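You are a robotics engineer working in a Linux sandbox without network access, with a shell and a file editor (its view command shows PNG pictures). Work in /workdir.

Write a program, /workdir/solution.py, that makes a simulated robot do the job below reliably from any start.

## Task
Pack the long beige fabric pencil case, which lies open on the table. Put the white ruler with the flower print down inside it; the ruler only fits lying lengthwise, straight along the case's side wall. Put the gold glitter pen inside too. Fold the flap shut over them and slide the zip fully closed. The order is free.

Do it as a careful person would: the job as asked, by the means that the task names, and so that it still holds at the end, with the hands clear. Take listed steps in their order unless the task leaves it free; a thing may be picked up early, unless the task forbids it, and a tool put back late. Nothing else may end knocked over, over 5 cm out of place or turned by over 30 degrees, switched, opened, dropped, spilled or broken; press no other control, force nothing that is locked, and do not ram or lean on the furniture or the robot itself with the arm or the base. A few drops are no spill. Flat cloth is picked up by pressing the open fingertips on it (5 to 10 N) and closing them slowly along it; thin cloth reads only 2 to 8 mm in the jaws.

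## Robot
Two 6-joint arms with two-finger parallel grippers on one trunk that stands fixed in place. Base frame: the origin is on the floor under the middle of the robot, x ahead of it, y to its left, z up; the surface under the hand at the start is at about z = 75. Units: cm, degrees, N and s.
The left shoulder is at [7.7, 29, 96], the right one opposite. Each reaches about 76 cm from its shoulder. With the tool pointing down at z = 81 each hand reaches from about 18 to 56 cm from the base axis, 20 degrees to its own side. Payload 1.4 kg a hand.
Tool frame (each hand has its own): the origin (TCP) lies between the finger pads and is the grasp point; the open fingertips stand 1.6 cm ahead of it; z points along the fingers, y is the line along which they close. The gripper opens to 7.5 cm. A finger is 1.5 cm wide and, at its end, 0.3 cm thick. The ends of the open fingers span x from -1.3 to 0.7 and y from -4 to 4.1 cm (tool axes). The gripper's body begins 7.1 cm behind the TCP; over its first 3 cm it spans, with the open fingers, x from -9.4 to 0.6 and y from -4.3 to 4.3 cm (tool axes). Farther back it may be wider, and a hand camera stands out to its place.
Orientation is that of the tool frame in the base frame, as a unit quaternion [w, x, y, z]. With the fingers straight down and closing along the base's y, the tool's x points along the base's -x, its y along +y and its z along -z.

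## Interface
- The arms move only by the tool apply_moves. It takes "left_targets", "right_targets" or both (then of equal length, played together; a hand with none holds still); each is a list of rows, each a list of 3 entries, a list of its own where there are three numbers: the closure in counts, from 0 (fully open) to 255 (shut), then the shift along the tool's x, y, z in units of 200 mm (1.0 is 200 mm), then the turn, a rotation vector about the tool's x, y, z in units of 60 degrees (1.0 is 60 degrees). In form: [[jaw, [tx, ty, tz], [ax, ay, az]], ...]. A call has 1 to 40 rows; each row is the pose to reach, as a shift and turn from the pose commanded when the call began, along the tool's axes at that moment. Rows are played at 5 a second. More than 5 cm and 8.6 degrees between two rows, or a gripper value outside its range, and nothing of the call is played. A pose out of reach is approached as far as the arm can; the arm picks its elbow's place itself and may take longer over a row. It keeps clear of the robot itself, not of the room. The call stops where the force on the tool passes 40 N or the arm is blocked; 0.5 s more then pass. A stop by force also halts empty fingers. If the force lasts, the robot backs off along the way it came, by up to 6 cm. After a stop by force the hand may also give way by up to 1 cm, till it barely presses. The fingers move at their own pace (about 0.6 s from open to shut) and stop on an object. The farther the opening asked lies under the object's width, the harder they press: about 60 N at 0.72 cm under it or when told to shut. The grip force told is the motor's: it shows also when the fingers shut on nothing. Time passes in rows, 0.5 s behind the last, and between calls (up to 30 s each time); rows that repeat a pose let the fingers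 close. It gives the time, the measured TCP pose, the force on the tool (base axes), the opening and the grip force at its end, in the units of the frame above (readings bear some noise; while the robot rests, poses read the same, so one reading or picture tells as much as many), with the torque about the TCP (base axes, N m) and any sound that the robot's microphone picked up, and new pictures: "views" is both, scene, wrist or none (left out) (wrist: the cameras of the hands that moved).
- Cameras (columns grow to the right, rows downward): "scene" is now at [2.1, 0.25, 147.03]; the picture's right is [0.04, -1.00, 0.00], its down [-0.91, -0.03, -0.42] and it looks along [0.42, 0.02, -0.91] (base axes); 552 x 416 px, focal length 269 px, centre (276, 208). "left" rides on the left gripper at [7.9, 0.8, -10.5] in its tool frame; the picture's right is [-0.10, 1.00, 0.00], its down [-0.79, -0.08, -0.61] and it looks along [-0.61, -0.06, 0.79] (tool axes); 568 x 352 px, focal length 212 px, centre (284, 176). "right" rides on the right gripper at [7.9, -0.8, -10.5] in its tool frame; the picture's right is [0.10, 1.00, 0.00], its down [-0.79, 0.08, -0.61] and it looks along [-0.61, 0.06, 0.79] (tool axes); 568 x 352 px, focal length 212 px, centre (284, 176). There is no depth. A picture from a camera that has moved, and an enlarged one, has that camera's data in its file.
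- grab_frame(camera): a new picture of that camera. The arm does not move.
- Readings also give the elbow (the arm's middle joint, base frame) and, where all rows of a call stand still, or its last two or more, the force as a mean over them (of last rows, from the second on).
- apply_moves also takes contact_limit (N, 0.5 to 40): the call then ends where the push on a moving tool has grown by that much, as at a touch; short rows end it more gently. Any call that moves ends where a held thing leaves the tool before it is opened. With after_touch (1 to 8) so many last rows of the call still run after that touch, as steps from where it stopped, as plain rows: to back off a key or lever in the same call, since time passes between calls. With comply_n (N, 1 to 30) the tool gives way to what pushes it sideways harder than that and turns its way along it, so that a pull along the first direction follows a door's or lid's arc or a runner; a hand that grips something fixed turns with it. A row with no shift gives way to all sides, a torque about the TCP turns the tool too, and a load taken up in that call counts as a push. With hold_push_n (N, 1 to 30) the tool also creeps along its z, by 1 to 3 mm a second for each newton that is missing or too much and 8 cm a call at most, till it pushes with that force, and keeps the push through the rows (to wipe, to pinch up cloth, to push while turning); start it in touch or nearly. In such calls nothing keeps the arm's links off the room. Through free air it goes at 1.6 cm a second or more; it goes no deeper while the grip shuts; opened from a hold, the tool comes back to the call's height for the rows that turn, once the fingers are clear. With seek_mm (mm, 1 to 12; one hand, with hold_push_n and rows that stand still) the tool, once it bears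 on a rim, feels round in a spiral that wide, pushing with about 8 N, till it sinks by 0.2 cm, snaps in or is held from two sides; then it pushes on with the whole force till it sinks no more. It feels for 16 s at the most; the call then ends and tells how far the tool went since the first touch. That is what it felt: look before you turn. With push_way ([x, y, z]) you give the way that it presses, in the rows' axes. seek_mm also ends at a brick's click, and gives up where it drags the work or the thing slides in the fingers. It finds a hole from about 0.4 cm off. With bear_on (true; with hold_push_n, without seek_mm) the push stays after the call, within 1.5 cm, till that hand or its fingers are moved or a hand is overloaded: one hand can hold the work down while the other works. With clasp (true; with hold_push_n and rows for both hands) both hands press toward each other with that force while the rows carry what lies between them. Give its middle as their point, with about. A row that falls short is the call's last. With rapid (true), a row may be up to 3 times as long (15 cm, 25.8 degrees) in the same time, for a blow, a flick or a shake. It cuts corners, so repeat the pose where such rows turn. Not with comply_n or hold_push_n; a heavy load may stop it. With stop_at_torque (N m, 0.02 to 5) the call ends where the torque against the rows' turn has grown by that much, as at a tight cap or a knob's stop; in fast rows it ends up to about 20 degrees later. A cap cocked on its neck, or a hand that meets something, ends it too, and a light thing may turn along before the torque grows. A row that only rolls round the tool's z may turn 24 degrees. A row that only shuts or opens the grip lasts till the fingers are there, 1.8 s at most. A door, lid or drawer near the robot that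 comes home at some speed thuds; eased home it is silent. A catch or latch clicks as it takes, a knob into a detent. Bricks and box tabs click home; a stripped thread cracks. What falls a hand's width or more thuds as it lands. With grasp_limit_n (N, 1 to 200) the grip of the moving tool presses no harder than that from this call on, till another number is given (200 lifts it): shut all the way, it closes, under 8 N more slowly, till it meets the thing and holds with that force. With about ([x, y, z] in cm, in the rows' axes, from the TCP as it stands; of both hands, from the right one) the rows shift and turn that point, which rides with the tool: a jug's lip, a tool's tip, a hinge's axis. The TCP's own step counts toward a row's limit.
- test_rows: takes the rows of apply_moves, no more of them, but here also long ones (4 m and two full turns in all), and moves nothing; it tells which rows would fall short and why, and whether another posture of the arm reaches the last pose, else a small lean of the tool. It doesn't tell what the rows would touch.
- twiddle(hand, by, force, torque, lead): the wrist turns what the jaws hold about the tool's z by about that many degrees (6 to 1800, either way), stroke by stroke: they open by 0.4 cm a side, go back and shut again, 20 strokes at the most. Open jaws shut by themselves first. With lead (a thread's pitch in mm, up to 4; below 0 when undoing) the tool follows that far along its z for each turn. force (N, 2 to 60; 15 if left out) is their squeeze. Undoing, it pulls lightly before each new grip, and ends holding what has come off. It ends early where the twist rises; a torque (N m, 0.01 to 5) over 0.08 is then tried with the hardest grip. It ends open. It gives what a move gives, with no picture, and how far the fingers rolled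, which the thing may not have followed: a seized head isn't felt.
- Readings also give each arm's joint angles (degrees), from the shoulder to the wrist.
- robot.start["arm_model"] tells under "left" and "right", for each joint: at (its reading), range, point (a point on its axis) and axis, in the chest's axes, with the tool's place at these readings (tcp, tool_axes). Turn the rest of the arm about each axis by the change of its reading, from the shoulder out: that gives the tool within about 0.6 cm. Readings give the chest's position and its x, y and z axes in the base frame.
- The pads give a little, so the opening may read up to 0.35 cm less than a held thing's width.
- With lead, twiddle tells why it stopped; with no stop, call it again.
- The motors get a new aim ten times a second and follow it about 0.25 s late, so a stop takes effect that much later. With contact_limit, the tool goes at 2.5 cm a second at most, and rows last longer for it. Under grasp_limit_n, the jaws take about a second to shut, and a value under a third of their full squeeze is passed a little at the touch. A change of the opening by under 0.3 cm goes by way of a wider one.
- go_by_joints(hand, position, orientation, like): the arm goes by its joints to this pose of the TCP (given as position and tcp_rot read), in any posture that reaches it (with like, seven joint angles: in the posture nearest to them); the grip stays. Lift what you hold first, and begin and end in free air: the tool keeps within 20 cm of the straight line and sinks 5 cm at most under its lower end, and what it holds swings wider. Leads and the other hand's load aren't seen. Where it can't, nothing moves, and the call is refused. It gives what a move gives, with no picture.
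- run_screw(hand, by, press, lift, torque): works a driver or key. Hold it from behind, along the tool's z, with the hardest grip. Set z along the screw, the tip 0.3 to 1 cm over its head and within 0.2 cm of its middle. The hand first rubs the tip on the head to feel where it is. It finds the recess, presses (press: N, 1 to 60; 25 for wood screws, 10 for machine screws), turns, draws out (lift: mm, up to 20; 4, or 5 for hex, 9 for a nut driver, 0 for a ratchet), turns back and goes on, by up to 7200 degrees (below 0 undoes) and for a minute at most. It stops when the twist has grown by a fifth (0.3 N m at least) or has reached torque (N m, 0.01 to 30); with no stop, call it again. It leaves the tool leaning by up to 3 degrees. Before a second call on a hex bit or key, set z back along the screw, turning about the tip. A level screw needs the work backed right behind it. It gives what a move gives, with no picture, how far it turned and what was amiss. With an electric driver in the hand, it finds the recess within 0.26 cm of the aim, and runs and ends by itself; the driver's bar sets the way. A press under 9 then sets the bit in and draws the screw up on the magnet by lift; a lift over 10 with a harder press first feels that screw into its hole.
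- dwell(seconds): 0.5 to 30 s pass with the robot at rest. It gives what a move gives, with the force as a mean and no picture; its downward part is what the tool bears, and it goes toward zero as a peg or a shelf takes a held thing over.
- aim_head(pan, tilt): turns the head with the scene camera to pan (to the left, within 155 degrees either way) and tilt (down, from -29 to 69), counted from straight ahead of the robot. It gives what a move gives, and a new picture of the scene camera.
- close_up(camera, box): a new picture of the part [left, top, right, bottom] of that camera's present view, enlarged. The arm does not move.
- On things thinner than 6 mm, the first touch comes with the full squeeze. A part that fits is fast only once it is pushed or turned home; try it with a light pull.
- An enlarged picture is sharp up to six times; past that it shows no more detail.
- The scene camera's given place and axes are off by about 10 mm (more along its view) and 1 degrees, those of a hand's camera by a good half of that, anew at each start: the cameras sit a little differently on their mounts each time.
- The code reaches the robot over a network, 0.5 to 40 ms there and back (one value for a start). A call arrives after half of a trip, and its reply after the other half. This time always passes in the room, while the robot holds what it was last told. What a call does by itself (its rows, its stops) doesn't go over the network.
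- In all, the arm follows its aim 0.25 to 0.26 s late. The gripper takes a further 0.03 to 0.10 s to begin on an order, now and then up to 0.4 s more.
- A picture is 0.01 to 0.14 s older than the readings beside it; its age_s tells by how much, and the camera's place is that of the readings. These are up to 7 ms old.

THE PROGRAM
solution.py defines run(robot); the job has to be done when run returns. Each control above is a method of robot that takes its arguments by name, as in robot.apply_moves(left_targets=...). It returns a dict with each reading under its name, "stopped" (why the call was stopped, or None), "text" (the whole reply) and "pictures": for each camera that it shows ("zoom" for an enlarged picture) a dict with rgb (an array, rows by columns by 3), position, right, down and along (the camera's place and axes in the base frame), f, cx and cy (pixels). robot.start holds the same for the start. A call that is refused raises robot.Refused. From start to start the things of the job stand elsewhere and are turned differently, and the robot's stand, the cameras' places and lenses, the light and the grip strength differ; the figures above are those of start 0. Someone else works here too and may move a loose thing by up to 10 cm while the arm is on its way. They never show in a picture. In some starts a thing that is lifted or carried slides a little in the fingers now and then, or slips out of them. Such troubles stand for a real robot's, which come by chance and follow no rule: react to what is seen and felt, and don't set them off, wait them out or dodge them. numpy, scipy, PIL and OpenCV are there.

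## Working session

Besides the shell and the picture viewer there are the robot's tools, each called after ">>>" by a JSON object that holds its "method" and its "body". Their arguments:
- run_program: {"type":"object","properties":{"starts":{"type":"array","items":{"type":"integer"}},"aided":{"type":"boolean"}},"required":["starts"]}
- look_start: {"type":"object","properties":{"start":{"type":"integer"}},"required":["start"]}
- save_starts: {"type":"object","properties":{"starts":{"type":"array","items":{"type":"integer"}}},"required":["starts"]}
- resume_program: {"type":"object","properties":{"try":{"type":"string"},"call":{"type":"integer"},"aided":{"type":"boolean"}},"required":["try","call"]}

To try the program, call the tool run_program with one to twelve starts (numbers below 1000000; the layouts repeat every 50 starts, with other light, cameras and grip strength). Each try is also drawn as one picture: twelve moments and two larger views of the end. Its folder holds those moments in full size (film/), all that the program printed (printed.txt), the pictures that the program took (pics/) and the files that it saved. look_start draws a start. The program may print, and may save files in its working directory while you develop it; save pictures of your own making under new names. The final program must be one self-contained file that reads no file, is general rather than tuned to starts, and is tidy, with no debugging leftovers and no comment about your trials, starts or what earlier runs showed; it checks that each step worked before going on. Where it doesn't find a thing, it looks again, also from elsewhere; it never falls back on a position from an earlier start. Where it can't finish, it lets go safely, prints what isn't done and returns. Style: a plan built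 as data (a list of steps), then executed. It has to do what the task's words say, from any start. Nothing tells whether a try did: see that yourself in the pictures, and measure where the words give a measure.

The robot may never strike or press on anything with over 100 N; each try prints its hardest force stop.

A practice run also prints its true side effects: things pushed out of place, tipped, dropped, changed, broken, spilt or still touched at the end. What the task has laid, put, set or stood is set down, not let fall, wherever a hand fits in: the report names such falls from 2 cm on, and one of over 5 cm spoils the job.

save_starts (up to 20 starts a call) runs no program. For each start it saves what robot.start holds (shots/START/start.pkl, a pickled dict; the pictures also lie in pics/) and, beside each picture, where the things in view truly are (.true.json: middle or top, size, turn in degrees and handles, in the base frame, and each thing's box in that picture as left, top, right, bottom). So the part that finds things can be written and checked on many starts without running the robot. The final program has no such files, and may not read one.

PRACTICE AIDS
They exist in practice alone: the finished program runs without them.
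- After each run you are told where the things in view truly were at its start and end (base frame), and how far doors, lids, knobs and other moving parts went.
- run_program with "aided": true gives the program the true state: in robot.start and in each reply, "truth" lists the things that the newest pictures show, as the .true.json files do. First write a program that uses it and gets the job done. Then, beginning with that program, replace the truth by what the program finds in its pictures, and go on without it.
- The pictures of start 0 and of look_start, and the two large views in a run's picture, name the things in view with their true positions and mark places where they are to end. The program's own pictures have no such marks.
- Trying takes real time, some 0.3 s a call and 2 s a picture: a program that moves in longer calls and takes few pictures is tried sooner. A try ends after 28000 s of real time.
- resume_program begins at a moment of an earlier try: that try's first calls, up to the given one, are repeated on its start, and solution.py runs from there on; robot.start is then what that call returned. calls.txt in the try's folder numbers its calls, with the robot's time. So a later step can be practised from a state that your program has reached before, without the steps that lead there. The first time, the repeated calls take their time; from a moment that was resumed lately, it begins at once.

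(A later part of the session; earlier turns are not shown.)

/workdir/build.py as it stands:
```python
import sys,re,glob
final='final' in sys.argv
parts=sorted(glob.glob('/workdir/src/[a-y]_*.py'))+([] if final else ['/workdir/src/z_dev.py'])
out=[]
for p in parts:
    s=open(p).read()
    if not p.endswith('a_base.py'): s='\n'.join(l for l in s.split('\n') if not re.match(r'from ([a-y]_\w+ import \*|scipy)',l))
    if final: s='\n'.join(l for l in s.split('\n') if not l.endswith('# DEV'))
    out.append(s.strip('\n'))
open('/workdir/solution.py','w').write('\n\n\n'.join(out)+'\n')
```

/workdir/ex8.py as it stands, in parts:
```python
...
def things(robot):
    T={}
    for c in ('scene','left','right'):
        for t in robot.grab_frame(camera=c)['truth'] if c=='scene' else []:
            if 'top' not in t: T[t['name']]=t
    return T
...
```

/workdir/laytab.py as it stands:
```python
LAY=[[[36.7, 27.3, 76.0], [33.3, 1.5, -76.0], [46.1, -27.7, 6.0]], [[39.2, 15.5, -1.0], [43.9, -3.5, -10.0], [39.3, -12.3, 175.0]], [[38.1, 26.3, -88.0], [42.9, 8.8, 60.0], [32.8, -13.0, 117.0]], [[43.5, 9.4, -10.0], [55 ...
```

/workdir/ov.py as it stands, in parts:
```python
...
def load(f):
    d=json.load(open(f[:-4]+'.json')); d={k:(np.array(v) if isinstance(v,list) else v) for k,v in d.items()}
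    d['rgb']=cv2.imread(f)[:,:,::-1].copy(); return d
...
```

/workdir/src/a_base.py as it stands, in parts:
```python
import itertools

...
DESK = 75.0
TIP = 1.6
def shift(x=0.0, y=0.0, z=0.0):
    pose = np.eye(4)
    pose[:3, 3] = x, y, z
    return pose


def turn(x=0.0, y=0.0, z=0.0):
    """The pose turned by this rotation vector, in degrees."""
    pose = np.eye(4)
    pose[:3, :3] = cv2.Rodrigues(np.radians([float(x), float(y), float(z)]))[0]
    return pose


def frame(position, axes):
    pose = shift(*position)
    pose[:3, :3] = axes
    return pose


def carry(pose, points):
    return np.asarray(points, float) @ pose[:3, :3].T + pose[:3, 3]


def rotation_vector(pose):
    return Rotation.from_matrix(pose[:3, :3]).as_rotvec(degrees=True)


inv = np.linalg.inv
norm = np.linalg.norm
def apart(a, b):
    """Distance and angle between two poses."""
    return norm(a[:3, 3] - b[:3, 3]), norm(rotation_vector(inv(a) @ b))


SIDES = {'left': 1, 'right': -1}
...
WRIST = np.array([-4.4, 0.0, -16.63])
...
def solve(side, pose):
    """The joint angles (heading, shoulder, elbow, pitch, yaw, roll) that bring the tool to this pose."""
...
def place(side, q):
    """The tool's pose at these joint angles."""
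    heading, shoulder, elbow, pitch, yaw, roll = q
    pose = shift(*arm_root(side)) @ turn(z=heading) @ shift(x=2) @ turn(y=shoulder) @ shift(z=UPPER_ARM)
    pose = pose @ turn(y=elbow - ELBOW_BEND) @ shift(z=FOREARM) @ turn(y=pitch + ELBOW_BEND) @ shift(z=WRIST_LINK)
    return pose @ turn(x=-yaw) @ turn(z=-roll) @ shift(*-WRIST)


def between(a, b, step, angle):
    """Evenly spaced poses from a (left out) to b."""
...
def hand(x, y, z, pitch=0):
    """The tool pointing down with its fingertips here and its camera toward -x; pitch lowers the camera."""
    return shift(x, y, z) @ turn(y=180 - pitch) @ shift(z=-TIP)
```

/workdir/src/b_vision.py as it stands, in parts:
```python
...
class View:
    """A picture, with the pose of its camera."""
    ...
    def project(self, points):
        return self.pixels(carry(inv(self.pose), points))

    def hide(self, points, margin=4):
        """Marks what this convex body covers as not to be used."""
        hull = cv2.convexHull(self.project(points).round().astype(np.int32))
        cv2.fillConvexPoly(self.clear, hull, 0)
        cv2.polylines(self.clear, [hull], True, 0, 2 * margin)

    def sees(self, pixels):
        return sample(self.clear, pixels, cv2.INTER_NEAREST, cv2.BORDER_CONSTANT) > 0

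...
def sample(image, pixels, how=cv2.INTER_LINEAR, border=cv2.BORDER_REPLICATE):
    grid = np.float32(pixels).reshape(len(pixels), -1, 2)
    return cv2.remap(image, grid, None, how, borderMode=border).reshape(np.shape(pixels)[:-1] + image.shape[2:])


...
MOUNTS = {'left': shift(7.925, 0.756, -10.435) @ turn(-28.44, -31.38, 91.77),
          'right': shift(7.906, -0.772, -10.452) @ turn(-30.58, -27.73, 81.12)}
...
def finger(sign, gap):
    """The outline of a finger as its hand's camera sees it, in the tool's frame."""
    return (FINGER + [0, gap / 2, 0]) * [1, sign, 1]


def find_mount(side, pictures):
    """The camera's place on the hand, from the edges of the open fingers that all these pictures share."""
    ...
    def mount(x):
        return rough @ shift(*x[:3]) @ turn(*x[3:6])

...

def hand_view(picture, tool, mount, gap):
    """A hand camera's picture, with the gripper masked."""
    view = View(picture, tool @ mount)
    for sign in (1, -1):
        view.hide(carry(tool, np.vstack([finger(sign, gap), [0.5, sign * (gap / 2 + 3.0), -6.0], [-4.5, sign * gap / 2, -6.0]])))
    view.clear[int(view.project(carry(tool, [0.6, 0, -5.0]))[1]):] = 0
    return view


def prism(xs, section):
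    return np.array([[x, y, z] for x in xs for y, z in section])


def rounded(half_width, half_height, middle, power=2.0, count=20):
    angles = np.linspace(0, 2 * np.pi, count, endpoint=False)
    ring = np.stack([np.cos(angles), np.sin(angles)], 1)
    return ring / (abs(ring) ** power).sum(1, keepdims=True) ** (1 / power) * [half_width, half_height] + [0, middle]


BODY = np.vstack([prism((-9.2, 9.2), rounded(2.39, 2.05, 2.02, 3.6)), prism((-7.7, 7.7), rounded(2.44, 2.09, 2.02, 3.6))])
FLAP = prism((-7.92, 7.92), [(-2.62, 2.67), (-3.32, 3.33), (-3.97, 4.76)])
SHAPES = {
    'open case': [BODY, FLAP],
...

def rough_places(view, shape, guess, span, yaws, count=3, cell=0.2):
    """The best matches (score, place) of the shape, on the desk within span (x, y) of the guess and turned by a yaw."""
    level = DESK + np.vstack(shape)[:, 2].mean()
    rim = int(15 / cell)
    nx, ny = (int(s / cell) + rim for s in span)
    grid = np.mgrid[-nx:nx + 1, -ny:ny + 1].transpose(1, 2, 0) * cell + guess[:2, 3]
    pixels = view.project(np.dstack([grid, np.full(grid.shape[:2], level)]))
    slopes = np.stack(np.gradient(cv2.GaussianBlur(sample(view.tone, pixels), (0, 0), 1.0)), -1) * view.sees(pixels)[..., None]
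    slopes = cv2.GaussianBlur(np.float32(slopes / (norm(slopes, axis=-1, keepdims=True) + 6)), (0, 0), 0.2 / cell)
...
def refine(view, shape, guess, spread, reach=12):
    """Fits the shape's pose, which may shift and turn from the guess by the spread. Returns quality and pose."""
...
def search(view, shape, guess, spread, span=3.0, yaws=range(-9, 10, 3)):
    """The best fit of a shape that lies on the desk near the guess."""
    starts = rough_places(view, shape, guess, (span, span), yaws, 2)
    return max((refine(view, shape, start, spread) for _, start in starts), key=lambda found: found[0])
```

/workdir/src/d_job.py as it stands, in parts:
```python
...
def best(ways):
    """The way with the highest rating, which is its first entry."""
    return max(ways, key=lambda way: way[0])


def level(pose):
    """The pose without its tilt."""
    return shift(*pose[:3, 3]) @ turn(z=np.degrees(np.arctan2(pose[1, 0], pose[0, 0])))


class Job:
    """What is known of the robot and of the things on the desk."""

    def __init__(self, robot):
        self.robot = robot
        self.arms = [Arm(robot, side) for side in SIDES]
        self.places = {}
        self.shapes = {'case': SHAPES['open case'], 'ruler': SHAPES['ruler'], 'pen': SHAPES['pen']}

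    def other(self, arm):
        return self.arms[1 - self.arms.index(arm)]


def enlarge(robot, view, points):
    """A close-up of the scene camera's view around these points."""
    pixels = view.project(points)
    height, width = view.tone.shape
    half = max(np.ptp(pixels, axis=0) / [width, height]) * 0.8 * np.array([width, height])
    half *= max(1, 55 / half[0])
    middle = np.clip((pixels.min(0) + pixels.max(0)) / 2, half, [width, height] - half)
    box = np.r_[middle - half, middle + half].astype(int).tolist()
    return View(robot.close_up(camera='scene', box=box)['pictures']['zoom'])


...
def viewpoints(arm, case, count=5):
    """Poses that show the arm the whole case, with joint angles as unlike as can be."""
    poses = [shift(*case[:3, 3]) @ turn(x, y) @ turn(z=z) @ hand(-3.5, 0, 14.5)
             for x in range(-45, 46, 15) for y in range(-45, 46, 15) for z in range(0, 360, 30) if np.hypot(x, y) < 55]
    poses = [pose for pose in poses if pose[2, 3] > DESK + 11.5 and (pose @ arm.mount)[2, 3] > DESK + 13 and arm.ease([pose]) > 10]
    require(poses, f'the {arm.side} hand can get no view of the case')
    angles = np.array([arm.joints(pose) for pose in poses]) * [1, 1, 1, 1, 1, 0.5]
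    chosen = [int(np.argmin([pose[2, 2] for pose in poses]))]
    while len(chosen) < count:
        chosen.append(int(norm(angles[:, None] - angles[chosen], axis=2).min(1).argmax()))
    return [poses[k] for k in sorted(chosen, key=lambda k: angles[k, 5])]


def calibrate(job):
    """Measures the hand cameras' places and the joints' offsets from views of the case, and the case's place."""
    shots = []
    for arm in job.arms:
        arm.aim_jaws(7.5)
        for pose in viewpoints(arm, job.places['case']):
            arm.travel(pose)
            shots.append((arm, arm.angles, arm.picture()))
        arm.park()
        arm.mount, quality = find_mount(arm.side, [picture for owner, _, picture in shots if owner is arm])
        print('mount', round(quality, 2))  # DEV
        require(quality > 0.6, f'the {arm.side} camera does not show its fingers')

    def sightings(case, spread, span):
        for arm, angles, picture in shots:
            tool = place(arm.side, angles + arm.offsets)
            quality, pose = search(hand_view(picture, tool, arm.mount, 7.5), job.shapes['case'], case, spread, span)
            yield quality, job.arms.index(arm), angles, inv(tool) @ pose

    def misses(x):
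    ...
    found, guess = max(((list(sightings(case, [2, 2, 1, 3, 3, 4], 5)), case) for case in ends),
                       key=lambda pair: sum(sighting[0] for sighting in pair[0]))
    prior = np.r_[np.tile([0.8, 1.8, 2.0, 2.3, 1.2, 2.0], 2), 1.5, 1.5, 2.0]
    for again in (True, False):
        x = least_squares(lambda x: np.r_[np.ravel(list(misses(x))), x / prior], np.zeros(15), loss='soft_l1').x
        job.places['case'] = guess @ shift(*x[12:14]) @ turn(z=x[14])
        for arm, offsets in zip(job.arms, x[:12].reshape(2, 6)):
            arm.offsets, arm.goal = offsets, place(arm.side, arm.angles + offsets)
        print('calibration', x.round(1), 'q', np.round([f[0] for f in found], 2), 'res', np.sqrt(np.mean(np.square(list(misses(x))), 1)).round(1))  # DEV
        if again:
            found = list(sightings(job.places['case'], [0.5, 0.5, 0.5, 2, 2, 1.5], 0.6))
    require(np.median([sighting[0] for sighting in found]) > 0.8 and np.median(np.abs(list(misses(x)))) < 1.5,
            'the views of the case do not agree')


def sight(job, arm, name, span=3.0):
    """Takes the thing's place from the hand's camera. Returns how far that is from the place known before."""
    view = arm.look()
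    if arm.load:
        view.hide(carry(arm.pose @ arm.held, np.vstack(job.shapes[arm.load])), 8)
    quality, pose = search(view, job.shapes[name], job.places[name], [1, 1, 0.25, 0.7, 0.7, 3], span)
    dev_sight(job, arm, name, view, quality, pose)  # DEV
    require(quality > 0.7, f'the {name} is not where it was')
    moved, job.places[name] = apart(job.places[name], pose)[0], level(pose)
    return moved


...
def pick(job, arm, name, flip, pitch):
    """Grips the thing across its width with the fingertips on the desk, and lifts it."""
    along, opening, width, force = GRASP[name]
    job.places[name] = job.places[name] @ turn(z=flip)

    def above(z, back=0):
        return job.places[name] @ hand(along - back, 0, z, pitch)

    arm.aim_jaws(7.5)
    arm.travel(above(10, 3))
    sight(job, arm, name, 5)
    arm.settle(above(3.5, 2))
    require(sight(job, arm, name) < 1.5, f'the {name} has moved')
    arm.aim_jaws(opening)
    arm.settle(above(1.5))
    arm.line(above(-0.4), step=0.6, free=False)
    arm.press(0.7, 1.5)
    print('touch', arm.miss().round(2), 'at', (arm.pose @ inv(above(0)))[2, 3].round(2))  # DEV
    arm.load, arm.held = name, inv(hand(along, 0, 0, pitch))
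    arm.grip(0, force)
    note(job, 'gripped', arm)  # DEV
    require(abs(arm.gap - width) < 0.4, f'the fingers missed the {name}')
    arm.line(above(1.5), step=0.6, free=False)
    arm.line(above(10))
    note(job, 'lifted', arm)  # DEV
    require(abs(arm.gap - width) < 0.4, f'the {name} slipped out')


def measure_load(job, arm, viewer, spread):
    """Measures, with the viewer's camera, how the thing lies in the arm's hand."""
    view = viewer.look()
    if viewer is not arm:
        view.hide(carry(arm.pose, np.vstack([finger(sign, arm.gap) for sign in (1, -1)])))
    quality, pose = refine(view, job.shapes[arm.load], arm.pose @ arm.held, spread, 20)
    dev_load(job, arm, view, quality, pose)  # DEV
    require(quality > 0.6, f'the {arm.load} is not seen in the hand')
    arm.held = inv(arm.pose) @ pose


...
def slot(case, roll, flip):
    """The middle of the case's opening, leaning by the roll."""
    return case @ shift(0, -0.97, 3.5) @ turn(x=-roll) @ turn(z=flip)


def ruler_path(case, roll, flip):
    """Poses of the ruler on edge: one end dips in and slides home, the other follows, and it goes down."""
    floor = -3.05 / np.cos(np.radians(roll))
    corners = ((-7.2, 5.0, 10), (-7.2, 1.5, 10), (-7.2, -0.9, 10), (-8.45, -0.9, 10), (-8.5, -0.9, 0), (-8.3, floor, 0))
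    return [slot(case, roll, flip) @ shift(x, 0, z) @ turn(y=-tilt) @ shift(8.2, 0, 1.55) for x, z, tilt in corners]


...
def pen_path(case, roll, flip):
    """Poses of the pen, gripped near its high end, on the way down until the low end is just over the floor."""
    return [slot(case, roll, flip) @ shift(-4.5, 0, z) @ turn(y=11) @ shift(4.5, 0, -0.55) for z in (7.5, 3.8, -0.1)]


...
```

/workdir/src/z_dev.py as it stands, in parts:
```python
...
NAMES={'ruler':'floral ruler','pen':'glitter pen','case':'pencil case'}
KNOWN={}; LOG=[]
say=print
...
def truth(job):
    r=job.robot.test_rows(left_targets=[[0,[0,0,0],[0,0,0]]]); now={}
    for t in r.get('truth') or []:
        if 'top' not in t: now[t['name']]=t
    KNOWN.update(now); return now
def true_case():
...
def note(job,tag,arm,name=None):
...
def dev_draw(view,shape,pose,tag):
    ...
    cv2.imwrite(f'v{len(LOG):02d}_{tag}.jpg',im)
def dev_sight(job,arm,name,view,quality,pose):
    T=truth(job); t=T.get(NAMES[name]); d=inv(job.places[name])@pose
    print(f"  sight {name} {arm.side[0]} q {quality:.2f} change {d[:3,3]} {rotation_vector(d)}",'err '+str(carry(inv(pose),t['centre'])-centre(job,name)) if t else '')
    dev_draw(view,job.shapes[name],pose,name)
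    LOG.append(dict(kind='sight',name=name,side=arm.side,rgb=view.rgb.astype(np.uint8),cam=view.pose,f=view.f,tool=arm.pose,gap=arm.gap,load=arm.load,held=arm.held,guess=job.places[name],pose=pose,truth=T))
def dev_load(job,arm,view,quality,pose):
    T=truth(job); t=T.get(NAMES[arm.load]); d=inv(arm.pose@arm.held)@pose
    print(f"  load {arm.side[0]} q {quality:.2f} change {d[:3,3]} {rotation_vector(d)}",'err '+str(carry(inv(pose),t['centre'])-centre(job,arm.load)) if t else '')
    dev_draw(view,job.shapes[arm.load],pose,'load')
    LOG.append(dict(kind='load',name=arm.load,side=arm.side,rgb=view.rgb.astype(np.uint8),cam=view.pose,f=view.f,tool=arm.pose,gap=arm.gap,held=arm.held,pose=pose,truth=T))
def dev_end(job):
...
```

```bash
cd /workdir; cp -r src src_v1; python - <<'E'
p='src/b_vision.py'; s=open(p).read()
old=s[s.index("SHAPES = {"):s.index("def rough_places")]
new='''RULER = prism((-8.2, 8.2), [(-1.55, 0), (1.55, 0), (1.55, 0.2), (-1.55, 0.2)])
BARREL = prism((-6.1, 6.1), rounded(0.55, 0.55, 0.55, count=12))
PEN_ENDS = prism((-7.45, 7.45), rounded(0.24, 0.24, 0.55, count=8))
OPEN_CASE, SHUT_CASE = [BODY, FLAP], [BODY]
SHAPES = {'case': [OPEN_CASE, SHUT_CASE], 'ruler': [[RULER]], 'pen': [[BARREL, PEN_ENDS]]}
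CORNERS = {name: np.vstack(shapes[0]) for name, shapes in SHAPES.items()}


'''
s=s.replace(old,new)
s=s.replace('''def hand_view(picture''','''def fingers(gap):
    return np.vstack([finger(sign, gap) for sign in (1, -1)])


def hand_view(picture''')
s=s.replace("    view.clear[int(view.project(carry(tool, [0.6, 0, -5.0]))[1]):] = 0","    view.clear[max(int(view.project(carry(tool, [0.6, 0, -5.0]))[1]), 0):] = 0")
open(p,'w').write(s)
E
cat > src/c_arm.py <<'E'
from b_vision import *


class Trouble(Exception):
    """A step went wrong in a way that a new try may mend."""


def require(condition, trouble):
    if not condition:
        raise Trouble(trouble)


class Arm:
    """One arm. Its poses are true ones: those of the joint readings plus their measured offsets."""

    PLAY = np.array([0.22, 0.56, 0.40, 0.22, 0.27, 0.26])
    HOUSING = np.array([[x, y, z] for x, z in ((-9.4, -7.1), (0.6, -7.1), (7, -8), (10.5, -10)) for y in (-4.3, 0, 4.3)])

    def __init__(self, robot, side):
        self.robot, self.side, self.reply = robot, side, robot.start
        self.offsets, self.mount = np.zeros(6), MOUNTS[side]
        self.jaw = 0
        self.load, self.held, self.width = None, None, None
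        self.forget_command()
        self.goal = self.pose

    def forget_command(self):
        self.command, self.slack, self.drift = self.read, np.zeros(6), np.zeros(6)

    @property
    def read(self):
        w, x, y, z = self.reply[self.side + '_tcp_rot']
        return frame(self.reply[self.side + '_position'], Rotation.from_quat([x, y, z, w]).as_matrix())

    @property
    def angles(self):
        return solve(self.side, self.read)

    @property
    def pose(self):
        return place(self.side, self.angles + self.offsets)

    @property
    def gap(self):
        return self.reply[self.side + '_finger_gap']

    @property
    def holds(self):
        return self.load is not None and abs(self.gap - self.width) < min(0.4, 0.6 * self.width)

    def joints(self, pose):
        return solve(self.side, pose) - self.offsets

    def ease(self, poses):
        """The room (up to 20) that these poses leave to the joints' limits and the trunk; -inf if it is too little."""
        q = np.array([self.joints(pose) for pose in poses])
        trunk = min((carry(pose, [WRIST, self.mount[:3, 3]])[:, 0] - [21, 19]).min() for pose in poses)
        room = min(q[:, 2].min() - 31, 165 - q[:, 2].max(), ([88, 88, 118] - abs(q[:, 3:])).min(), 4 * trunk)
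        return min(room, 20) if room >= 4 else -np.inf

    def height(self, pose):
        """How high over the desk the lowest part of the hand and its load is in this pose."""
        parts = [self.HOUSING, fingers(self.gap)] + ([carry(self.held, CORNERS[self.load])] if self.load else [])
        return carry(pose, np.vstack(parts))[:, 2].min() - DESK

    def send(self, commands, **options):
        """Plays the commanded poses as rows."""
        for first in range(0, len(commands), 40):
            part = commands[first:first + 40]
            steps = [inv(self.command) @ pose for pose in part]
            rows = [[self.jaw, (step[:3, 3] / 20).tolist(), (rotation_vector(step) / 60).tolist()] for step in steps]
            self.reply = self.robot.apply_moves(**{self.side + '_targets': rows}, **options)
            self.command = part[-1]
            if self.reply['stopped'] or 'out of reach' in self.reply['text']:
                print('   >>', self.reply['stopped'], [l[:230] for l in self.reply['text'].split('\n') if 'reach' in l])  # DEV
                self.forget_command()
                distance, angle = apart(self.read, commands[-1])
                if self.reply['stopped'] or distance > 2 or angle > 5:
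                    self.goal = self.pose
                    raise Trouble(f'the {self.side} arm stopped short: {self.reply["stopped"] or "out of reach"}')

    def follow(self, path, free=True):
        """Follows the poses, leading each joint by its friction. In free air it learns what lag is left."""
        q, commands, last = self.angles, [], self.command
        for pose in path:
            before, q = q, self.joints(pose)
            self.slack = np.clip(self.slack + np.sign(q - before) * np.maximum(abs(q - before) - 0.06, 0) / 0.08, -1, 1)
            command = place(self.side, q + self.PLAY * self.slack + self.drift)
            commands += between(last, command, 4.8, 8.4)
            last = command
        self.goal = path[-1]
        self.send(commands)
        if free:
            self.drift += np.clip(np.where(abs(self.slack) > 0.9, 0.6, 0.3) * (q - self.angles), -0.5, 0.5)

    def line(self, *poses, step=2.0, free=True):
        """Goes straight from pose to pose."""
        self.follow([p for a, b in zip((self.goal,) + poses, poses) for p in between(a, b, step, 3 * step)], free)

    def miss(self):
        """Where the fingertips are, from where they should be."""
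        return carry(self.pose, [0, 0, TIP]) - carry(self.goal, [0, 0, TIP])

    def correct(self, within=0.12):
        """Corrects until the fingertips are this near to where they should be."""
        for _ in range(3):
            if norm(self.miss()) > within or apart(self.pose, self.goal)[1] > 4 * within:
                self.follow([self.goal])

    def settle(self, pose, within=0.12, step=2.0):
        self.line(pose, step=step)
        self.correct(within)

    def press(self, depth, limit):
        """Goes down, by the limit at most, until the command lies this deep under what the fingertips meet."""
        while self.miss()[2] < depth - 0.1 and limit > 0:
            step = min(depth - self.miss()[2], limit)
            self.line(shift(z=-step) @ self.goal, step=0.5, free=False)
            limit -= step

    def travel(self, pose):
        """A long move: the TCP goes straight while the joints turn evenly, and nothing swings lower than at the ends."""
        here, q0, q1 = self.pose, solve(self.side, self.pose), solve(self.side, pose)
        count = int(max(apart(here, pose)[0] / 3.5, abs(q1 - q0).max() / 6)) + 1
        path = []
        for t in np.linspace(0, 1, count + 1)[1:-1]:
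            on_way = frame(here[:3, 3] + t * (pose[:3, 3] - here[:3, 3]), place(self.side, q0 + t * (q1 - q0))[:3, :3])
            path.append(shift(z=(1 - t) * self.height(here) + t * self.height(pose) - self.height(on_way)) @ on_way)
        self.follow(path + [pose])

    def park(self):
        """Goes out to its own side, clear of the desk, the other arm and the scene camera's view."""
        sign = SIDES[self.side]
        pose = shift(20, 50 * sign, 94) @ turn(z=45 * sign) @ hand(0, 0, 0)
        if apart(self.pose, pose)[0] > 5:
            self.aim_jaws(7.5)
            self.travel(pose)

    def aim_jaws(self, gap):
        """Sets the opening that the next move will ask for."""
        self.jaw = int(round(255 * (1 - min(gap, 7.5) / 7.5)))

    def grip(self, gap, force=None):
        """Sets the jaws to this opening; a force limits how hard they then press."""
        self.aim_jaws(gap)
        self.send([self.command] * 3, **({'grasp_limit_n': force} if force else {}))

    def picture(self):
        return self.robot.grab_frame(camera=self.side)['pictures'][self.side]

    def look(self, box=None):
        """The hand camera's view, or a close-up of it, without the gripper and its load."""
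        picture = self.robot.close_up(camera=self.side, box=box)['pictures']['zoom'] if box else self.picture()
        return hand_view(picture, self.pose, self.mount, self.gap)
E
cat > src/d_find.py <<'E'
from c_arm import *
from scipy.optimize import least_squares


def best(ways):
    """The way with the highest rating, which is its first entry."""
    return max(ways, key=lambda way: way[0])


def heading(pose):
    return np.degrees(np.arctan2(pose[1, 0], pose[0, 0]))


def level(pose):
    """The pose without its tilt."""
    return shift(*pose[:3, 3]) @ turn(z=heading(pose))


class Job:
    """What is known of the robot and of the things on the desk."""

    def __init__(self, robot):
        self.robot = robot
        self.arms = [Arm(robot, side) for side in SIDES]
        self.loose = ['case', 'ruler', 'pen']
        self.places = {}
        self.scene, self.scene_error = None, np.eye(4)
        self.zip_left = 16.0

    def other(self, arm):
        return self.arms[1 - self.arms.index(arm)]


def box_around(view, points, margin, least):
    """The part of the picture around these points, for a close-up at least this many pixels wide."""
    pixels, size = view.project(points), np.array(view.tone.shape[::-1])
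    half = size * np.clip(max(np.ptp(pixels, axis=0) / size) * margin, least / size[0], 1) / 2
    middle = np.clip((pixels.min(0) + pixels.max(0)) / 2, half, size - half)
    return np.r_[middle - half, middle + half].astype(int).tolist()


def find_on_desk(job, view, name):
    """The thing's place in the scene camera's view, checked in a close-up, or None."""
    yaws = np.arange(0, 360, 6) if name == 'case' else np.arange(0, 180, 4)
    if name == 'case' and name in job.places:
        yaws = heading(job.places[name]) + np.arange(-60, 61, 6)
    for shape in SHAPES[name]:
        rough = [p for y in (-30, 0, 30) for p in rough_places(view, shape, shift(42, y, DESK), (20, 15), yaws, 3, 0.3)]
        found = []
        for score, guess in sorted(rough, key=lambda p: -p[0])[:3]:
            box = box_around(view, carry(guess, CORNERS[name]), 1.6, 110)
            close = View(job.robot.close_up(camera='scene', box=box)['pictures']['zoom'])
            quality, pose = refine(close, shape, guess, [1, 1, 0.01, 0.01, 0.01, 4])
            found.append((quality + score, pose))
            if quality + score > 1.7:
                break
        print('survey', name, [round(f[0], 2) for f in found])  # DEV
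        rating, pose = best(found)
        if rating > 1.4:
            return pose
    return None


def survey(job):
    """Finds the things that lie on the desk with the scene camera, turning the head if one is missing."""
    for arm in job.arms:
        arm.park()
    found = {}
    for pan, tilt in ((0, 62), (25, 55), (-25, 55)):
        view = View(job.robot.aim_head(pan=pan, tilt=tilt)['pictures']['scene'])
        job.scene = job.scene if pan else view
        for name in job.loose:
            if found.get(name) is None:
                found[name] = find_on_desk(job, view, name)
            if found[name] is not None:
                view.hide(carry(found[name], CORNERS[name]), 1)
                job.places[name] = job.scene_error @ found[name]
        missing = [name for name in job.loose if found[name] is None]
        if not missing:
            return
    raise Trouble(f'the {missing[0]} is not seen on the desk')


def viewpoints(arm, case, count=5):
    """Poses that show the arm the whole case, with joint angles as unlike as can be."""
    poses = [shift(*case[:3, 3]) @ turn(x, y) @ turn(z=z) @ hand(-3.5, 0, 14.5)
             for x in range(-45, 46, 15) for y in range(-45, 46, 15) for z in range(0, 360, 30) if np.hypot(x, y) < 55]
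    poses = [pose for pose in poses if arm.height(pose) > 9.5 and arm.ease([pose]) > 10]
    require(poses, f'the {arm.side} hand can get no view of the case')
    angles = np.array([arm.joints(pose) for pose in poses]) * [1, 1, 1, 1, 1, 0.5]
    chosen = [int(np.argmin([pose[2, 2] for pose in poses]))]
    while len(chosen) < count:
        chosen.append(int(norm(angles[:, None] - angles[chosen], axis=2).min(1).argmax()))
    return [poses[k] for k in sorted(chosen, key=lambda k: angles[k, 5])]


def calibrate(job):
    """Measures the hand cameras' places and the joints' offsets from views of the case, and the case's place."""
    shots = []
    for arm in job.arms:
        for pose in viewpoints(arm, job.places['case']):
            arm.travel(pose)
            shots.append((arm, arm.angles, arm.picture()))
        arm.park()
        arm.mount, quality = find_mount(arm.side, [picture for owner, _, picture in shots if owner is arm])
        print('mount', round(quality, 2))  # DEV
        require(quality > 0.6, f'the {arm.side} camera does not show its fingers')

    def sightings(case, offsets, spread, span):
        for arm, angles, picture in shots:
            k = job.arms.index(arm)
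            tool = place(arm.side, angles + offsets[k])
            quality, pose = search(hand_view(picture, tool, arm.mount, 7.5), OPEN_CASE, case, spread, span)
            yield quality, k, angles, inv(tool) @ pose

    def misses(x):
        case = guess @ shift(*x[12:14]) @ turn(z=x[14])
        for quality, k, angles, seen in found:
            miss = shift(z=-2) @ inv(case) @ place(job.arms[k].side, angles + x[6 * k:6 * k + 6]) @ seen @ shift(z=2)
            yield np.r_[miss[:3, 3] / 0.2, rotation_vector(miss) / [1.2, 0.7, 0.4]] * np.clip(5 * quality - 3.5, 0.05, 1)

    ends = [job.places['case'] @ turn(z=z) for z in (0, 180)]
    found, guess = max(((list(sightings(case, np.zeros((2, 6)), [2, 2, 1, 3, 3, 4], 5)), case) for case in ends),
                       key=lambda pair: sum(sighting[0] for sighting in pair[0]))
    prior = np.r_[np.tile([0.8, 1.8, 2.0, 2.3, 1.2, 2.0], 2), 1.5, 1.5, 2.0]
    for again in (True, False):
        x = least_squares(lambda x: np.r_[np.ravel(list(misses(x))), x / prior], np.zeros(15), loss='soft_l1').x
        case, offsets = guess @ shift(*x[12:14]) @ turn(z=x[14]), x[:12].reshape(2, 6)
        print('calibration', x.round(1), 'q', np.round([f[0] for f in found], 2), 'res', np.sqrt(np.mean(np.square(list(misses(x))), 1)).round(1))  # DEV
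        if again:
            found = list(sightings(case, offsets, [0.5, 0.5, 0.5, 2, 2, 1.5], 0.6))
    require(np.median([sighting[0] for sighting in found]) > 0.8 and np.median(np.abs(list(misses(x)))) < 1.5,
            'the views of the case do not agree')
    job.scene_error = shift(*case[:3, 3] - guess[:3, 3])
    job.places = {name: job.scene_error @ pose for name, pose in job.places.items()} | {'case': case}
    for arm, own in zip(job.arms, offsets):
        arm.offsets = own
        arm.goal = arm.pose


def sight(job, arm, name, span=3.0):
    """Takes the thing's place from the hand's camera. Returns the view and the shape that fits."""
    view = arm.look()
    if arm.load:
        view.hide(carry(arm.pose @ arm.held, CORNERS[arm.load]), 8)
    found = []
    for shape in SHAPES[name]:
        found.append((*search(view, shape, job.places[name], [1, 1, 0.25, 0.7, 0.7, 3], span), shape))
        if found[-1][0] > 0.85:
            break
    quality, pose, shape = best(found)
    dev_sight(job, arm, name, view, quality, pose, shape)  # DEV
    require(quality > 0.7, f'the {name} is not where it was')
    job.places[name] = level(pose)
    return view, shape


def measure_load(arm, viewer, spread):
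    """Measures, with the viewer's camera, how the thing lies in the arm's hand."""
    view = viewer.look()
    if viewer is not arm:
        view.hide(carry(arm.pose, fingers(arm.gap)))
    quality, pose = refine(view, SHAPES[arm.load][0], arm.pose @ arm.held, spread, 20)
    dev_load(arm, view, quality, pose)  # DEV
    require(quality > 0.6, f'the {arm.load} is not seen in the hand')
    arm.held = inv(arm.pose) @ pose
E
cat > src/e_carry.py <<'E'
from d_find import *

CARRY_HEIGHT = 7.0
PITCHES = (-10, 0, 10, 20, 30)
Grasp = collections.namedtuple('Grasp', 'along opening width force')
GRASPS = {'ruler': Grasp(0.0, 5.0, 3.0, 18), 'pen': Grasp(-4.5, 3.5, 1.0, 25)}


def clearance(job, points):
    """How far the points stay from the case and its open flap."""
    local = carry(inv(job.places['case']), points)
    return norm(np.maximum(np.maximum([-9.2, -4.0, -1.0] - local, local - [9.2, 2.4, 4.8]), 0), axis=1).min()


def room_around(job, name, pose):
    """How far a thing in this pose is from the other things, seen from above."""
    def axis(pose):
        return carry(pose, np.outer(np.linspace(-8, 8, 9), [1, 0, 0]))[:, :2]

    return min(norm(axis(pose)[:, None] - axis(job.places[other]), axis=2).min() for other in job.loose if other != name)


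def rate_pick(job, arm, name, lying, along, pitch):
    """How well the arm can grip a thing that lies so, at this point along it and with the hand pitched so."""
    poses = [lying @ hand(along - back, 0, z, pitch) for back, z in ((0, 0), (0, -1), (2, 4), (3, 10))]
    if clearance(job, carry(poses[0], np.vstack([fingers(GRASPS[name].opening), arm.HOUSING]))) < 0.3:
        return -np.inf
    return arm.ease(poses) - abs(pitch) / 2


def pick(job, arm, name, flip, along, pitch):
    """Grips the thing across its width with the fingertips on the desk, and lifts it."""
    grasp = GRASPS[name]
    job.places[name] = job.places[name] @ turn(z=flip)

    def above(z, back=0):
        return job.places[name] @ hand(along - back, 0, z, pitch)

    arm.aim_jaws(7.5)
    arm.travel(above(10, 3))
    sight(job, arm, name, 5)
    arm.settle(above(3.5, 2))
    sight(job, arm, name)
    require(apart(arm.goal, above(3.5, 2))[0] < 1.5, f'the {name} has moved')
    arm.aim_jaws(grasp.opening)
    arm.settle(above(1.5))
    arm.line(above(-0.4), step=0.6, free=False)
    arm.press(0.7, 1.5)
    arm.grip(0, grasp.force)
    require(abs(arm.gap - grasp.width) < 0.4, f'the fingers missed the {name}')
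    arm.load, arm.held, arm.width = name, inv(hand(along, 0, 0, pitch)), arm.gap
    note(job, 'gripped', arm)  # DEV
    arm.follow(between(arm.goal, above(1.2), 0.7, 5) + between(above(1.2), above(CARRY_HEIGHT), 2, 5))
    note(job, 'lifted', arm)  # DEV
    require(arm.holds, f'the {name} slipped out')


def clutter(job, spot):
    """How much the colours vary where a thing would lie at this spot."""
    points = carry(inv(job.scene_error) @ spot, np.mgrid[-10:11, -4:5, 0:1].reshape(3, -1).T)
    colours = sample(job.scene.soft, job.scene.project(points))
    return abs(colours - np.median(colours, 0)).max()


def set_down(job, arm, rate=lambda spot: 0):
    """Lays what the hand holds on a bare part of the desk."""
    name = arm.load

    def rated(spot, lean):
        pose = spot @ turn(x=lean) @ inv(arm.held)
        pose = shift(z=-arm.height(pose)) @ pose
        ease = arm.ease([pose, shift(z=CARRY_HEIGHT) @ pose])
        if ease < 0 or clearance(job, carry(pose, arm.HOUSING)) < 1:
            return -np.inf, spot, pose
        return ease + rate(spot) - clutter(job, spot) / 3 - apart(pose, arm.pose)[0] / 4, spot, pose

    lean = min((0, 65, -65), key=lambda lean: (turn(x=lean) @ inv(arm.held))[2, 2])
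    spots = [shift(x, y, DESK) @ turn(z=z) for x in range(34, 47, 4) for y in range(-28, 29, 4) for z in range(0, 360, 30)]
    rating, spot, pose = best(rated(spot, lean) for spot in spots if room_around(job, name, spot) > 9)
    print('set down', name, round(rating) if rating > -1e9 else rating, spot[:2, 3], round(heading(spot)), lean)  # DEV
    require(rating > -np.inf, f'there is no place to lay the {name}')
    arm.travel(shift(z=CARRY_HEIGHT) @ pose)
    arm.line(shift(z=0.5) @ pose)
    arm.press(0.4, 2.5)
    arm.load, job.places[name] = None, spot
    arm.grip(arm.gap + 1.5)
    arm.line(shift(z=CARRY_HEIGHT + 2) @ pose)
    arm.park()


def choose_way(job, name, puts):
    """The best of the puts (rating, arm, pitch, ...), with the end to pick the thing by.

    Where none goes with the way the thing lies, the thing is first laid where one does.
    """
    def rated(lying):
        return best((put[0] + rate_pick(job, put[1], name, lying @ turn(z=flip), GRASPS[name].along, put[2])
                     - abs(heading(lying @ turn(z=flip))) / 30, flip, put) for put in puts for flip in (0, 180))

    puts = [put for put in puts if put[0] > -np.inf]
    require(puts, 'the case is out of reach')
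    if rated(job.places[name])[0] == -np.inf:
        rating, arm, *way = best((rate_pick(job, arm, name, job.places[name] @ turn(z=flip), along, pitch) - abs(along),
                                  arm, flip, along, pitch)
                                 for arm in job.arms for flip in (0, 180) for along in (0, -3, 3, -5.5, 5.5) for pitch in PITCHES)
        print('relay', name, rating, arm.side, way)  # DEV
        require(rating > -np.inf, f'the {name} is out of reach')
        pick(job, arm, name, *way)
        set_down(job, arm, lambda spot: rated(spot)[0])
    rating, flip, put = rated(job.places[name])
    print(name, 'plan', round(rating), flip, put[1].side, put[2:])  # DEV
    return flip, *put[1:]


def on_edge(giver):
    """From the ruler's frame to one whose z runs across its face toward the hand that takes it from the giver."""
    return shift(z=0.1) @ turn(x=90 * SIDES[giver.side])


def face_grip(pitch):
    return hand(-4, 0, 0.35, pitch)


def meeting_place(job, giver, gives, taker, takes):
    """Where both hands, gripping so, can hold the ruler: near where it lies, and over the bare desk."""
    def rated(pose):
        near = norm(pose[:2, 3] - job.places['ruler'][:2, 3]) / 3 + 3 * max(9 - room_around(job, 'ruler', pose), 0)
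        grips = [(giver, [pose @ gives, pose @ gives @ shift(x=1, z=-9)]), (taker, [pose @ takes, pose @ takes @ shift(z=-8)])]
        if min(carry(poses[0], arm.HOUSING)[:, 2].min() for arm, poses in grips) < DESK + 6.5:
            return -np.inf, pose
        return min(arm.ease(poses) for arm, poses in grips) - near, pose

    rating, pose = best(rated(shift(x, y, DESK + z) @ turn(z=yaw) @ turn(y=-tilt) @ turn(x=-roll * SIDES[giver.side]))
                        for z in (8.5, 12) for x in (42, 37, 47) for y in range(-24, 25, 6) for yaw in (0, -20, 20)
                        for tilt in (0, -15, 15) for roll in (45, 33, 57))
    print('meeting', rating, pose[:3, 3], rotation_vector(pose).round(), 'room', room_around(job, 'ruler', pose))  # DEV
    require(rating > -np.inf, 'the hands can not meet')
    return pose


def take_ruler(job, giver, flip, pitch, taker_pitch):
    """Picks the ruler up by its edges and passes it to the other hand, which grips its faces."""
    taker, takes = job.other(giver), on_edge(giver) @ face_grip(taker_pitch)
    meeting = meeting_place(job, giver, hand(0, 0, 0, pitch), taker, takes)
    waiting, sign = meeting @ takes @ shift(z=-8), SIDES[taker.side]
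    waiting[1, 3] = sign * max(sign * waiting[1, 3], sign * job.places['ruler'][1, 3] + 24, sign * meeting[1, 3] + 18)
    taker.aim_jaws(2.5)
    if taker.ease([waiting]) > 0:
        taker.travel(waiting)
    pick(job, giver, 'ruler', flip, 0, pitch)
    giver.travel(meeting @ inv(giver.held))
    measure_load(giver, giver, [1, 0.03, 0.2, 0.3, 4, 0.3])
    taker.travel(giver.pose @ giver.held @ takes @ shift(z=-8))
    giver.reply = taker.reply
    require(giver.holds, 'the ruler slipped out')
    grip = giver.pose @ giver.held @ takes
    taker.settle(grip @ shift(z=-2.5), 0.3)
    taker.settle(grip, step=1.0)
    note(job, 'met', giver)  # DEV
    taker.grip(0.9)
    with contextlib.suppress(Trouble):
        taker.grip(0, 25)
    if taker.gap > 0.3:
        taker.grip(0)
    require(0.05 < taker.gap < 0.3, 'the second hand missed the ruler')
    taker.load, taker.held, taker.width = 'ruler', inv(takes), taker.gap
    giver.load = None
    giver.grip(6)
    note(job, 'taken', taker)  # DEV
    giver.aim_jaws(7.5)
    giver.line(giver.goal @ shift(z=-4), giver.goal @ shift(x=1, z=-9))
    taker.reply = giver.reply
    measure_load(taker, giver, [1, 0.6, 0.3, 1, 1, 4])
    giver.park()
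    return taker
E
cat > src/f_pack.py <<'E'
from e_carry import *


def slot(case, roll, flip):
    """The middle of the case's opening, leaning by the roll."""
    return case @ shift(0, -0.97, 3.5) @ turn(x=-roll) @ turn(z=flip)


def ruler_path(case, roll, flip):
    """Poses of the ruler on edge: one end dips in and slides home, the other follows, and it goes down."""
    floor = -3.05 / np.cos(np.radians(roll))
    corners = ((-7.2, 5.0, 10), (-7.2, 1.5, 10), (-7.2, -0.9, 10), (-8.45, -0.9, 10), (-8.5, -0.9, 0), (-8.3, floor, 0))
    return [slot(case, roll, flip) @ shift(x, 0, z) @ turn(y=-tilt) @ shift(8.2, 0, 1.55) for x, z, tilt in corners]


def pen_path(case, roll, flip):
    """Poses of the pen, gripped near its high end, on the way down until the low end is just over the floor."""
    return [slot(case, roll, flip) @ shift(-4.5, 0, z) @ turn(y=11) @ shift(4.5, 0, -0.55) for z in (7.5, 3.8, 1.8, -0.1)]


def put_in(job, arm, path, roll, opening):
    """Brings the load along the path into the case, lets go of it there and draws the fingers out."""
    name = arm.load
    arm.travel(path()[0])
    sight(job, arm, 'case')
    _, over, *way, down = path()
    arm.settle(over, 0.2)
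    note(job, 'over', arm)  # DEV
    for poses in (way, [down]):
        arm.line(*poses, step=0.7, free=False)
        note(job, 'in', arm)  # DEV
        require(arm.holds, f'the {name} slipped out')
        require(arm.miss()[2] < 0.7, f'the {name} does not go in')
    arm.load = None
    arm.grip(opening)
    out = slot(job.places['case'], roll, 0)[:3, 2]
    arm.line(shift(*3 * out) @ arm.goal, step=0.6, free=False)
    arm.aim_jaws(7.5)
    arm.line(shift(*7 * out) @ arm.goal)
    note(job, 'let go', arm, name)  # DEV
    arm.park()
    job.loose.remove(name)


def pack_ruler(job):
    """Puts the ruler into the case on its edge, leaning so that it lies down on its print where the arms allow."""
    def puts(giver):
        for (roll, cost), flip, pitch in itertools.product(((-18, 0), (-10, 2), (-28, 5), (10, 2)), (0, 180), (15, 5, 25, 35)):
            ease = job.other(giver).ease([pose @ face_grip(pitch) for pose in ruler_path(job.places['case'], roll, flip)])
            print_up = SIDES[giver.side] * np.cos(np.radians(flip)) * roll < 0
            yield ease - cost - abs(pitch - 15) / 3 - 30 * print_up, roll, flip, pitch

    ways = [(rating, giver, pitch, *put) for giver in job.arms for rating, *put in [best(puts(giver))] for pitch in PITCHES]
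    end, giver, pitch, roll, flip, taker_pitch = choose_way(job, 'ruler', ways)
    taker = take_ruler(job, giver, end, pitch, taker_pitch)
    put_in(job, taker, lambda: [pose @ inv(taker.held @ on_edge(giver)) for pose in ruler_path(job.places['case'], roll, flip)],
           roll, 0.8)


def pack_pen(job):
    """Lowers the pen into the case, one end first."""
    def puts(arm, pitch):
        for (roll, cost), flip in itertools.product(((-20, 0), (-10, 3), (-28, 3), (0, 7), (10, 12)), (0, 180)):
            poses = [pose @ hand(along, 0, 0, pitch) for pose in pen_path(job.places['case'], roll, flip)]
            yield arm.ease(poses) - cost, arm, pitch, roll, flip

    along = GRASPS['pen'].along
    end, arm, pitch, roll, flip = choose_way(job, 'pen', [best(puts(arm, pitch)) for arm in job.arms for pitch in PITCHES])
    pick(job, arm, 'pen', end, along, pitch)
    put_in(job, arm, lambda: [pose @ inv(arm.held) for pose in pen_path(job.places['case'], roll, flip)], roll, 1.6)
E
cat > src/g_close.py <<'E'
from f_pack import *


class Station:
    """The hand, and the way to hold it, that best reach some spots on the case."""

    NIB = [0.45, 0, TIP]

    def __init__(self, job, spots):
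        def rated(arm, flip, pitch):
            self.stance = turn(z=flip) @ hand(0, 0, 0, pitch) @ shift(x=-self.NIB[0])
            return arm.ease([self.at(*spot) for spot in spots] + [self.overview()]) - abs(pitch) / 2, arm, self.stance

        self.job = job
        rating, self.arm, self.stance = best(rated(*way) for way in itertools.product(job.arms, (0, 180), (0, 10, 20, 30)))
        print('station', rating, self.arm.side, rotation_vector(self.stance).round())  # DEV
        require(rating > -np.inf, 'the case is out of reach')
        job.other(self.arm).park()

    def at(self, x, y, z):
        """The tool's pose that puts the lowest point of its fingertips at this spot of the case."""
        return self.job.places['case'] @ shift(x, y, z) @ self.stance

    def overview(self):
        return self.at(0, -1, 2) @ shift(x=2.5, z=-10.5)

    def spot(self):
        """Where on the case the fingertips are."""
        return carry(inv(self.job.places['case']) @ self.arm.pose, self.NIB)

    def inspect(self):
        """Looks at the whole case. Tells whether its flap is shut."""
        self.arm.aim_jaws(7.5)
        self.arm.travel(self.overview())
        view, shape = sight(self.job, self.arm, 'case', 5)
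        flap, cover = (np.median(sample(view.tone, view.project(carry(self.job.places['case'], prism(range(-6, 7), [(y, 4.05)])))))
                       for y in (-0.85, 0.95))
        print('flap', shape is SHUT_CASE, round(flap / cover, 2))  # DEV
        return shape is SHUT_CASE and flap > 0.7 * cover


def fold_flap(job):
    """Sweeps the flap up by closing the fingers round the case, then presses it down."""
    station = Station(job, [(0, -1, 1.2), (0, -1, 7)])
    arm, at = station.arm, station.at
    station.inspect()
    arm.settle(at(0, -0.9, 6))
    arm.line(at(0, -0.9, 1.5), step=1.0)
    for gap, y in ((6.8, -0.7), (6.1, -0.45), (5.4, -0.2), (5.4, 0)):
        arm.aim_jaws(gap)
        arm.line(at(0, y, 1.5), free=False)
    arm.grip(0, 10)
    note(job, 'squeezed', arm)  # DEV
    arm.grip(6.5)
    arm.line(at(0, 0, 6), step=1.0)
    arm.grip(0)
    arm.settle(at(0, -1.7, 6))
    arm.line(at(0, -1.5, 4.6), at(0, -1.1, 3.4), step=0.5, free=False)
    note(job, 'pressed', arm)  # DEV
    arm.line(at(0, -1.1, 7), step=1.0, free=False)
    require(station.inspect(), 'the flap is not shut')


def pinch_slider(station, x):
    """Pinches the slider with the fingertips just clear of the fabric. Returns the fabric's height."""
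    arm, at = station.arm, station.at
    for offset in (0, -0.6, 0.6, -1.2, 1.2):
        arm.aim_jaws(1.8)
        arm.settle(at(x + offset, 0, 5.3))
        arm.line(at(x + offset, 0, 3.7), step=0.5, free=False)
        arm.press(0.6, 1.0)
        top = station.spot()[2]
        height = top + 0.33
        for _ in range(4):
            arm.line(at(x + offset, 0, height), free=False)
            arm.grip(0, 30)
            rise = station.spot()[2] - top
            print(f'  pinch {offset} top {top:.2f} rise {rise:.2f} gap {arm.gap:.2f}')  # DEV
            if rise > 0.24 and 0.25 < arm.gap < 0.8:
                return top
            arm.grip(1.8)
            if 0.24 < rise < 0.45:
                break
            height += 0.36 - rise
    raise Trouble('the fingers do not get hold of the slider')


def weave(station):
    """The grain of the fabric beside the zip, as the hand's camera shows it, laid out along the case."""
    arm, case, x = station.arm, station.job.places['case'], station.spot()[0]
    ahead = np.sign(station.stance[0, 0])
    view = arm.look()
    view = arm.look(box_around(view, carry(case, prism((x - 1.5 * ahead, x + 7 * ahead), [(-2, 4), (2, 4)])), 1.0, 110))
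    pixels = view.project(carry(case, np.mgrid[-14:14:0.04, -1.8:1.8:0.04, 4.05:5].transpose(1, 2, 3, 0)[:, :, 0]))
    tone = cv2.GaussianBlur(sample(view.tone, pixels), (0, 0), 0.8)
    grain = np.clip(tone - cv2.GaussianBlur(tone, (1, 0), sigmaX=0.1, sigmaY=5), -4, 4) * view.sees(pixels)
    grain[:, 33:57] = grain[:120] = grain[-120:] = 0
    dev_weave(station, view, grain)  # DEV
    return np.float32(grain)


def slippage(before, after, reach):
    """How far the case has slid along itself between two views of its weave."""
    scores = cv2.matchTemplate(np.pad(after, ((12, int(reach / 0.04)), (8, 8))), before, cv2.TM_CCORR)
    print(f'    peak {scores.max() / scores.std():.1f}')  # DEV
    return (scores.max(1).argmax() - 12) * 0.04


def close_zip(job):
    """Draws the slider along in stages, bearing down on it so that the case stays put, until it meets its stop."""
    station = Station(job, [(x, 0, z) for x in (-7.5, 0, 9.5) for z in (2.5, 6.5)])
    arm, at = station.arm, station.at
    if not station.inspect():
        fold_flap(job)
        arm.park()
        raise Trouble('the flap had opened')
    slider = 8.55 - job.zip_left
    arm.settle(at(slider, 0, 7), 0.3)
    sight(job, arm, 'case', 1)
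    pinch_slider(station, slider)
    arm.line(shift(z=-1.5) @ arm.pose, step=0.5, free=False)
    dragged = 0
    for _ in range(10):
        before, start, stage = weave(station), station.spot(), np.clip(job.zip_left + 0.3, 1.2, 3.0)
        along = job.places['case'][:3, :2] @ [stage, -0.5 * start[1]]
        arm.line(shift(*along) @ arm.goal, step=0.5, free=False)
        dragged = slippage(before, weave(station), stage + 0.5)
        job.places['case'] = job.places['case'] @ shift(x=dragged)
        job.zip_left -= station.spot()[0] - start[0]
        note(job, f'pull left {job.zip_left:.2f} dragged {dragged:.2f} spot {station.spot()}', arm)  # DEV
        if dragged > (0.3 if job.zip_left < 0.4 else 0.7) or arm.gap < 0.2:
            break
    shut = job.zip_left < 0.4 and dragged > 0.3 and arm.gap > 0.2
    job.zip_left = max(job.zip_left, 0)
    x, y, z = station.spot()
    arm.line(at(x + 0.1, y, z + 0.2), step=0.5, free=False)
    if not shut:
        arm.line(at(x - dragged, y, z + 0.2), step=0.5, free=False)
    arm.grip(1.8)
    arm.line(shift(z=3) @ arm.goal, step=1.0, free=False)
    note(job, 'zipped', arm)  # DEV
    require(shut, 'the case slid along with the slider')
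    require(station.inspect(), 'the flap is not shut')
E
cat > src/h_run.py <<'E'
from g_close import *


def clear_hands(job):
    """Lays down what the hands still hold, and takes them away from the things."""
    for arm in job.arms:
        arm.reply = job.robot.dwell(seconds=0.5)
        arm.load = arm.load if arm.holds else None
    for arm in sorted(job.arms, key=lambda arm: arm.load is not None):
        with contextlib.suppress(Trouble):
            if arm.height(arm.pose) < 13:
                if not arm.load:
                    arm.grip(arm.gap + 1)
                arm.goal = arm.pose
                arm.line(arm.goal @ shift(z=-5), step=1.0, free=False)
        with contextlib.suppress(Trouble):
            arm.line(shift(z=max(CARRY_HEIGHT - arm.height(arm.goal), 0)) @ arm.goal)
        if arm.load:
            set_down(job, arm)
        arm.park()


PLAN = [('find the case, the ruler and the pen', survey, 3),
        ('measure the arms against the case', calibrate, 4),
        ('put the ruler into the case', pack_ruler, 25),
        ('put the pen into the case', pack_pen, 15),
        ('fold the flap shut', fold_flap, 4),
        ('close the zip', close_zip, 8),
        ('take the hands away', clear_hands, 3)]


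def attempt(job, task, step, tries):
    """Does a step; after a trouble it clears the hands, looks at the desk anew and tries again."""
    for count in range(tries):
        try:
            if count:
                clear_hands(job)
                survey(job)
            step(job)
            return True
        except (Trouble, job.robot.Refused) as trouble:
            print(f'Trying to {task}: {trouble}')
            say(f'[{job.arms[0].reply["t"]:.0f}|{job.arms[1].reply["t"]:.0f}] {step.__name__}: {str(trouble)[:100]}'); dev_trouble(job)  # DEV
    return False


def run(robot):
    job = Job(robot)
    dev_start(job)  # DEV
    for index, (task, step, tries) in enumerate(PLAN):
        if not attempt(job, task, step, tries):
            attempt(job, *PLAN[-1])
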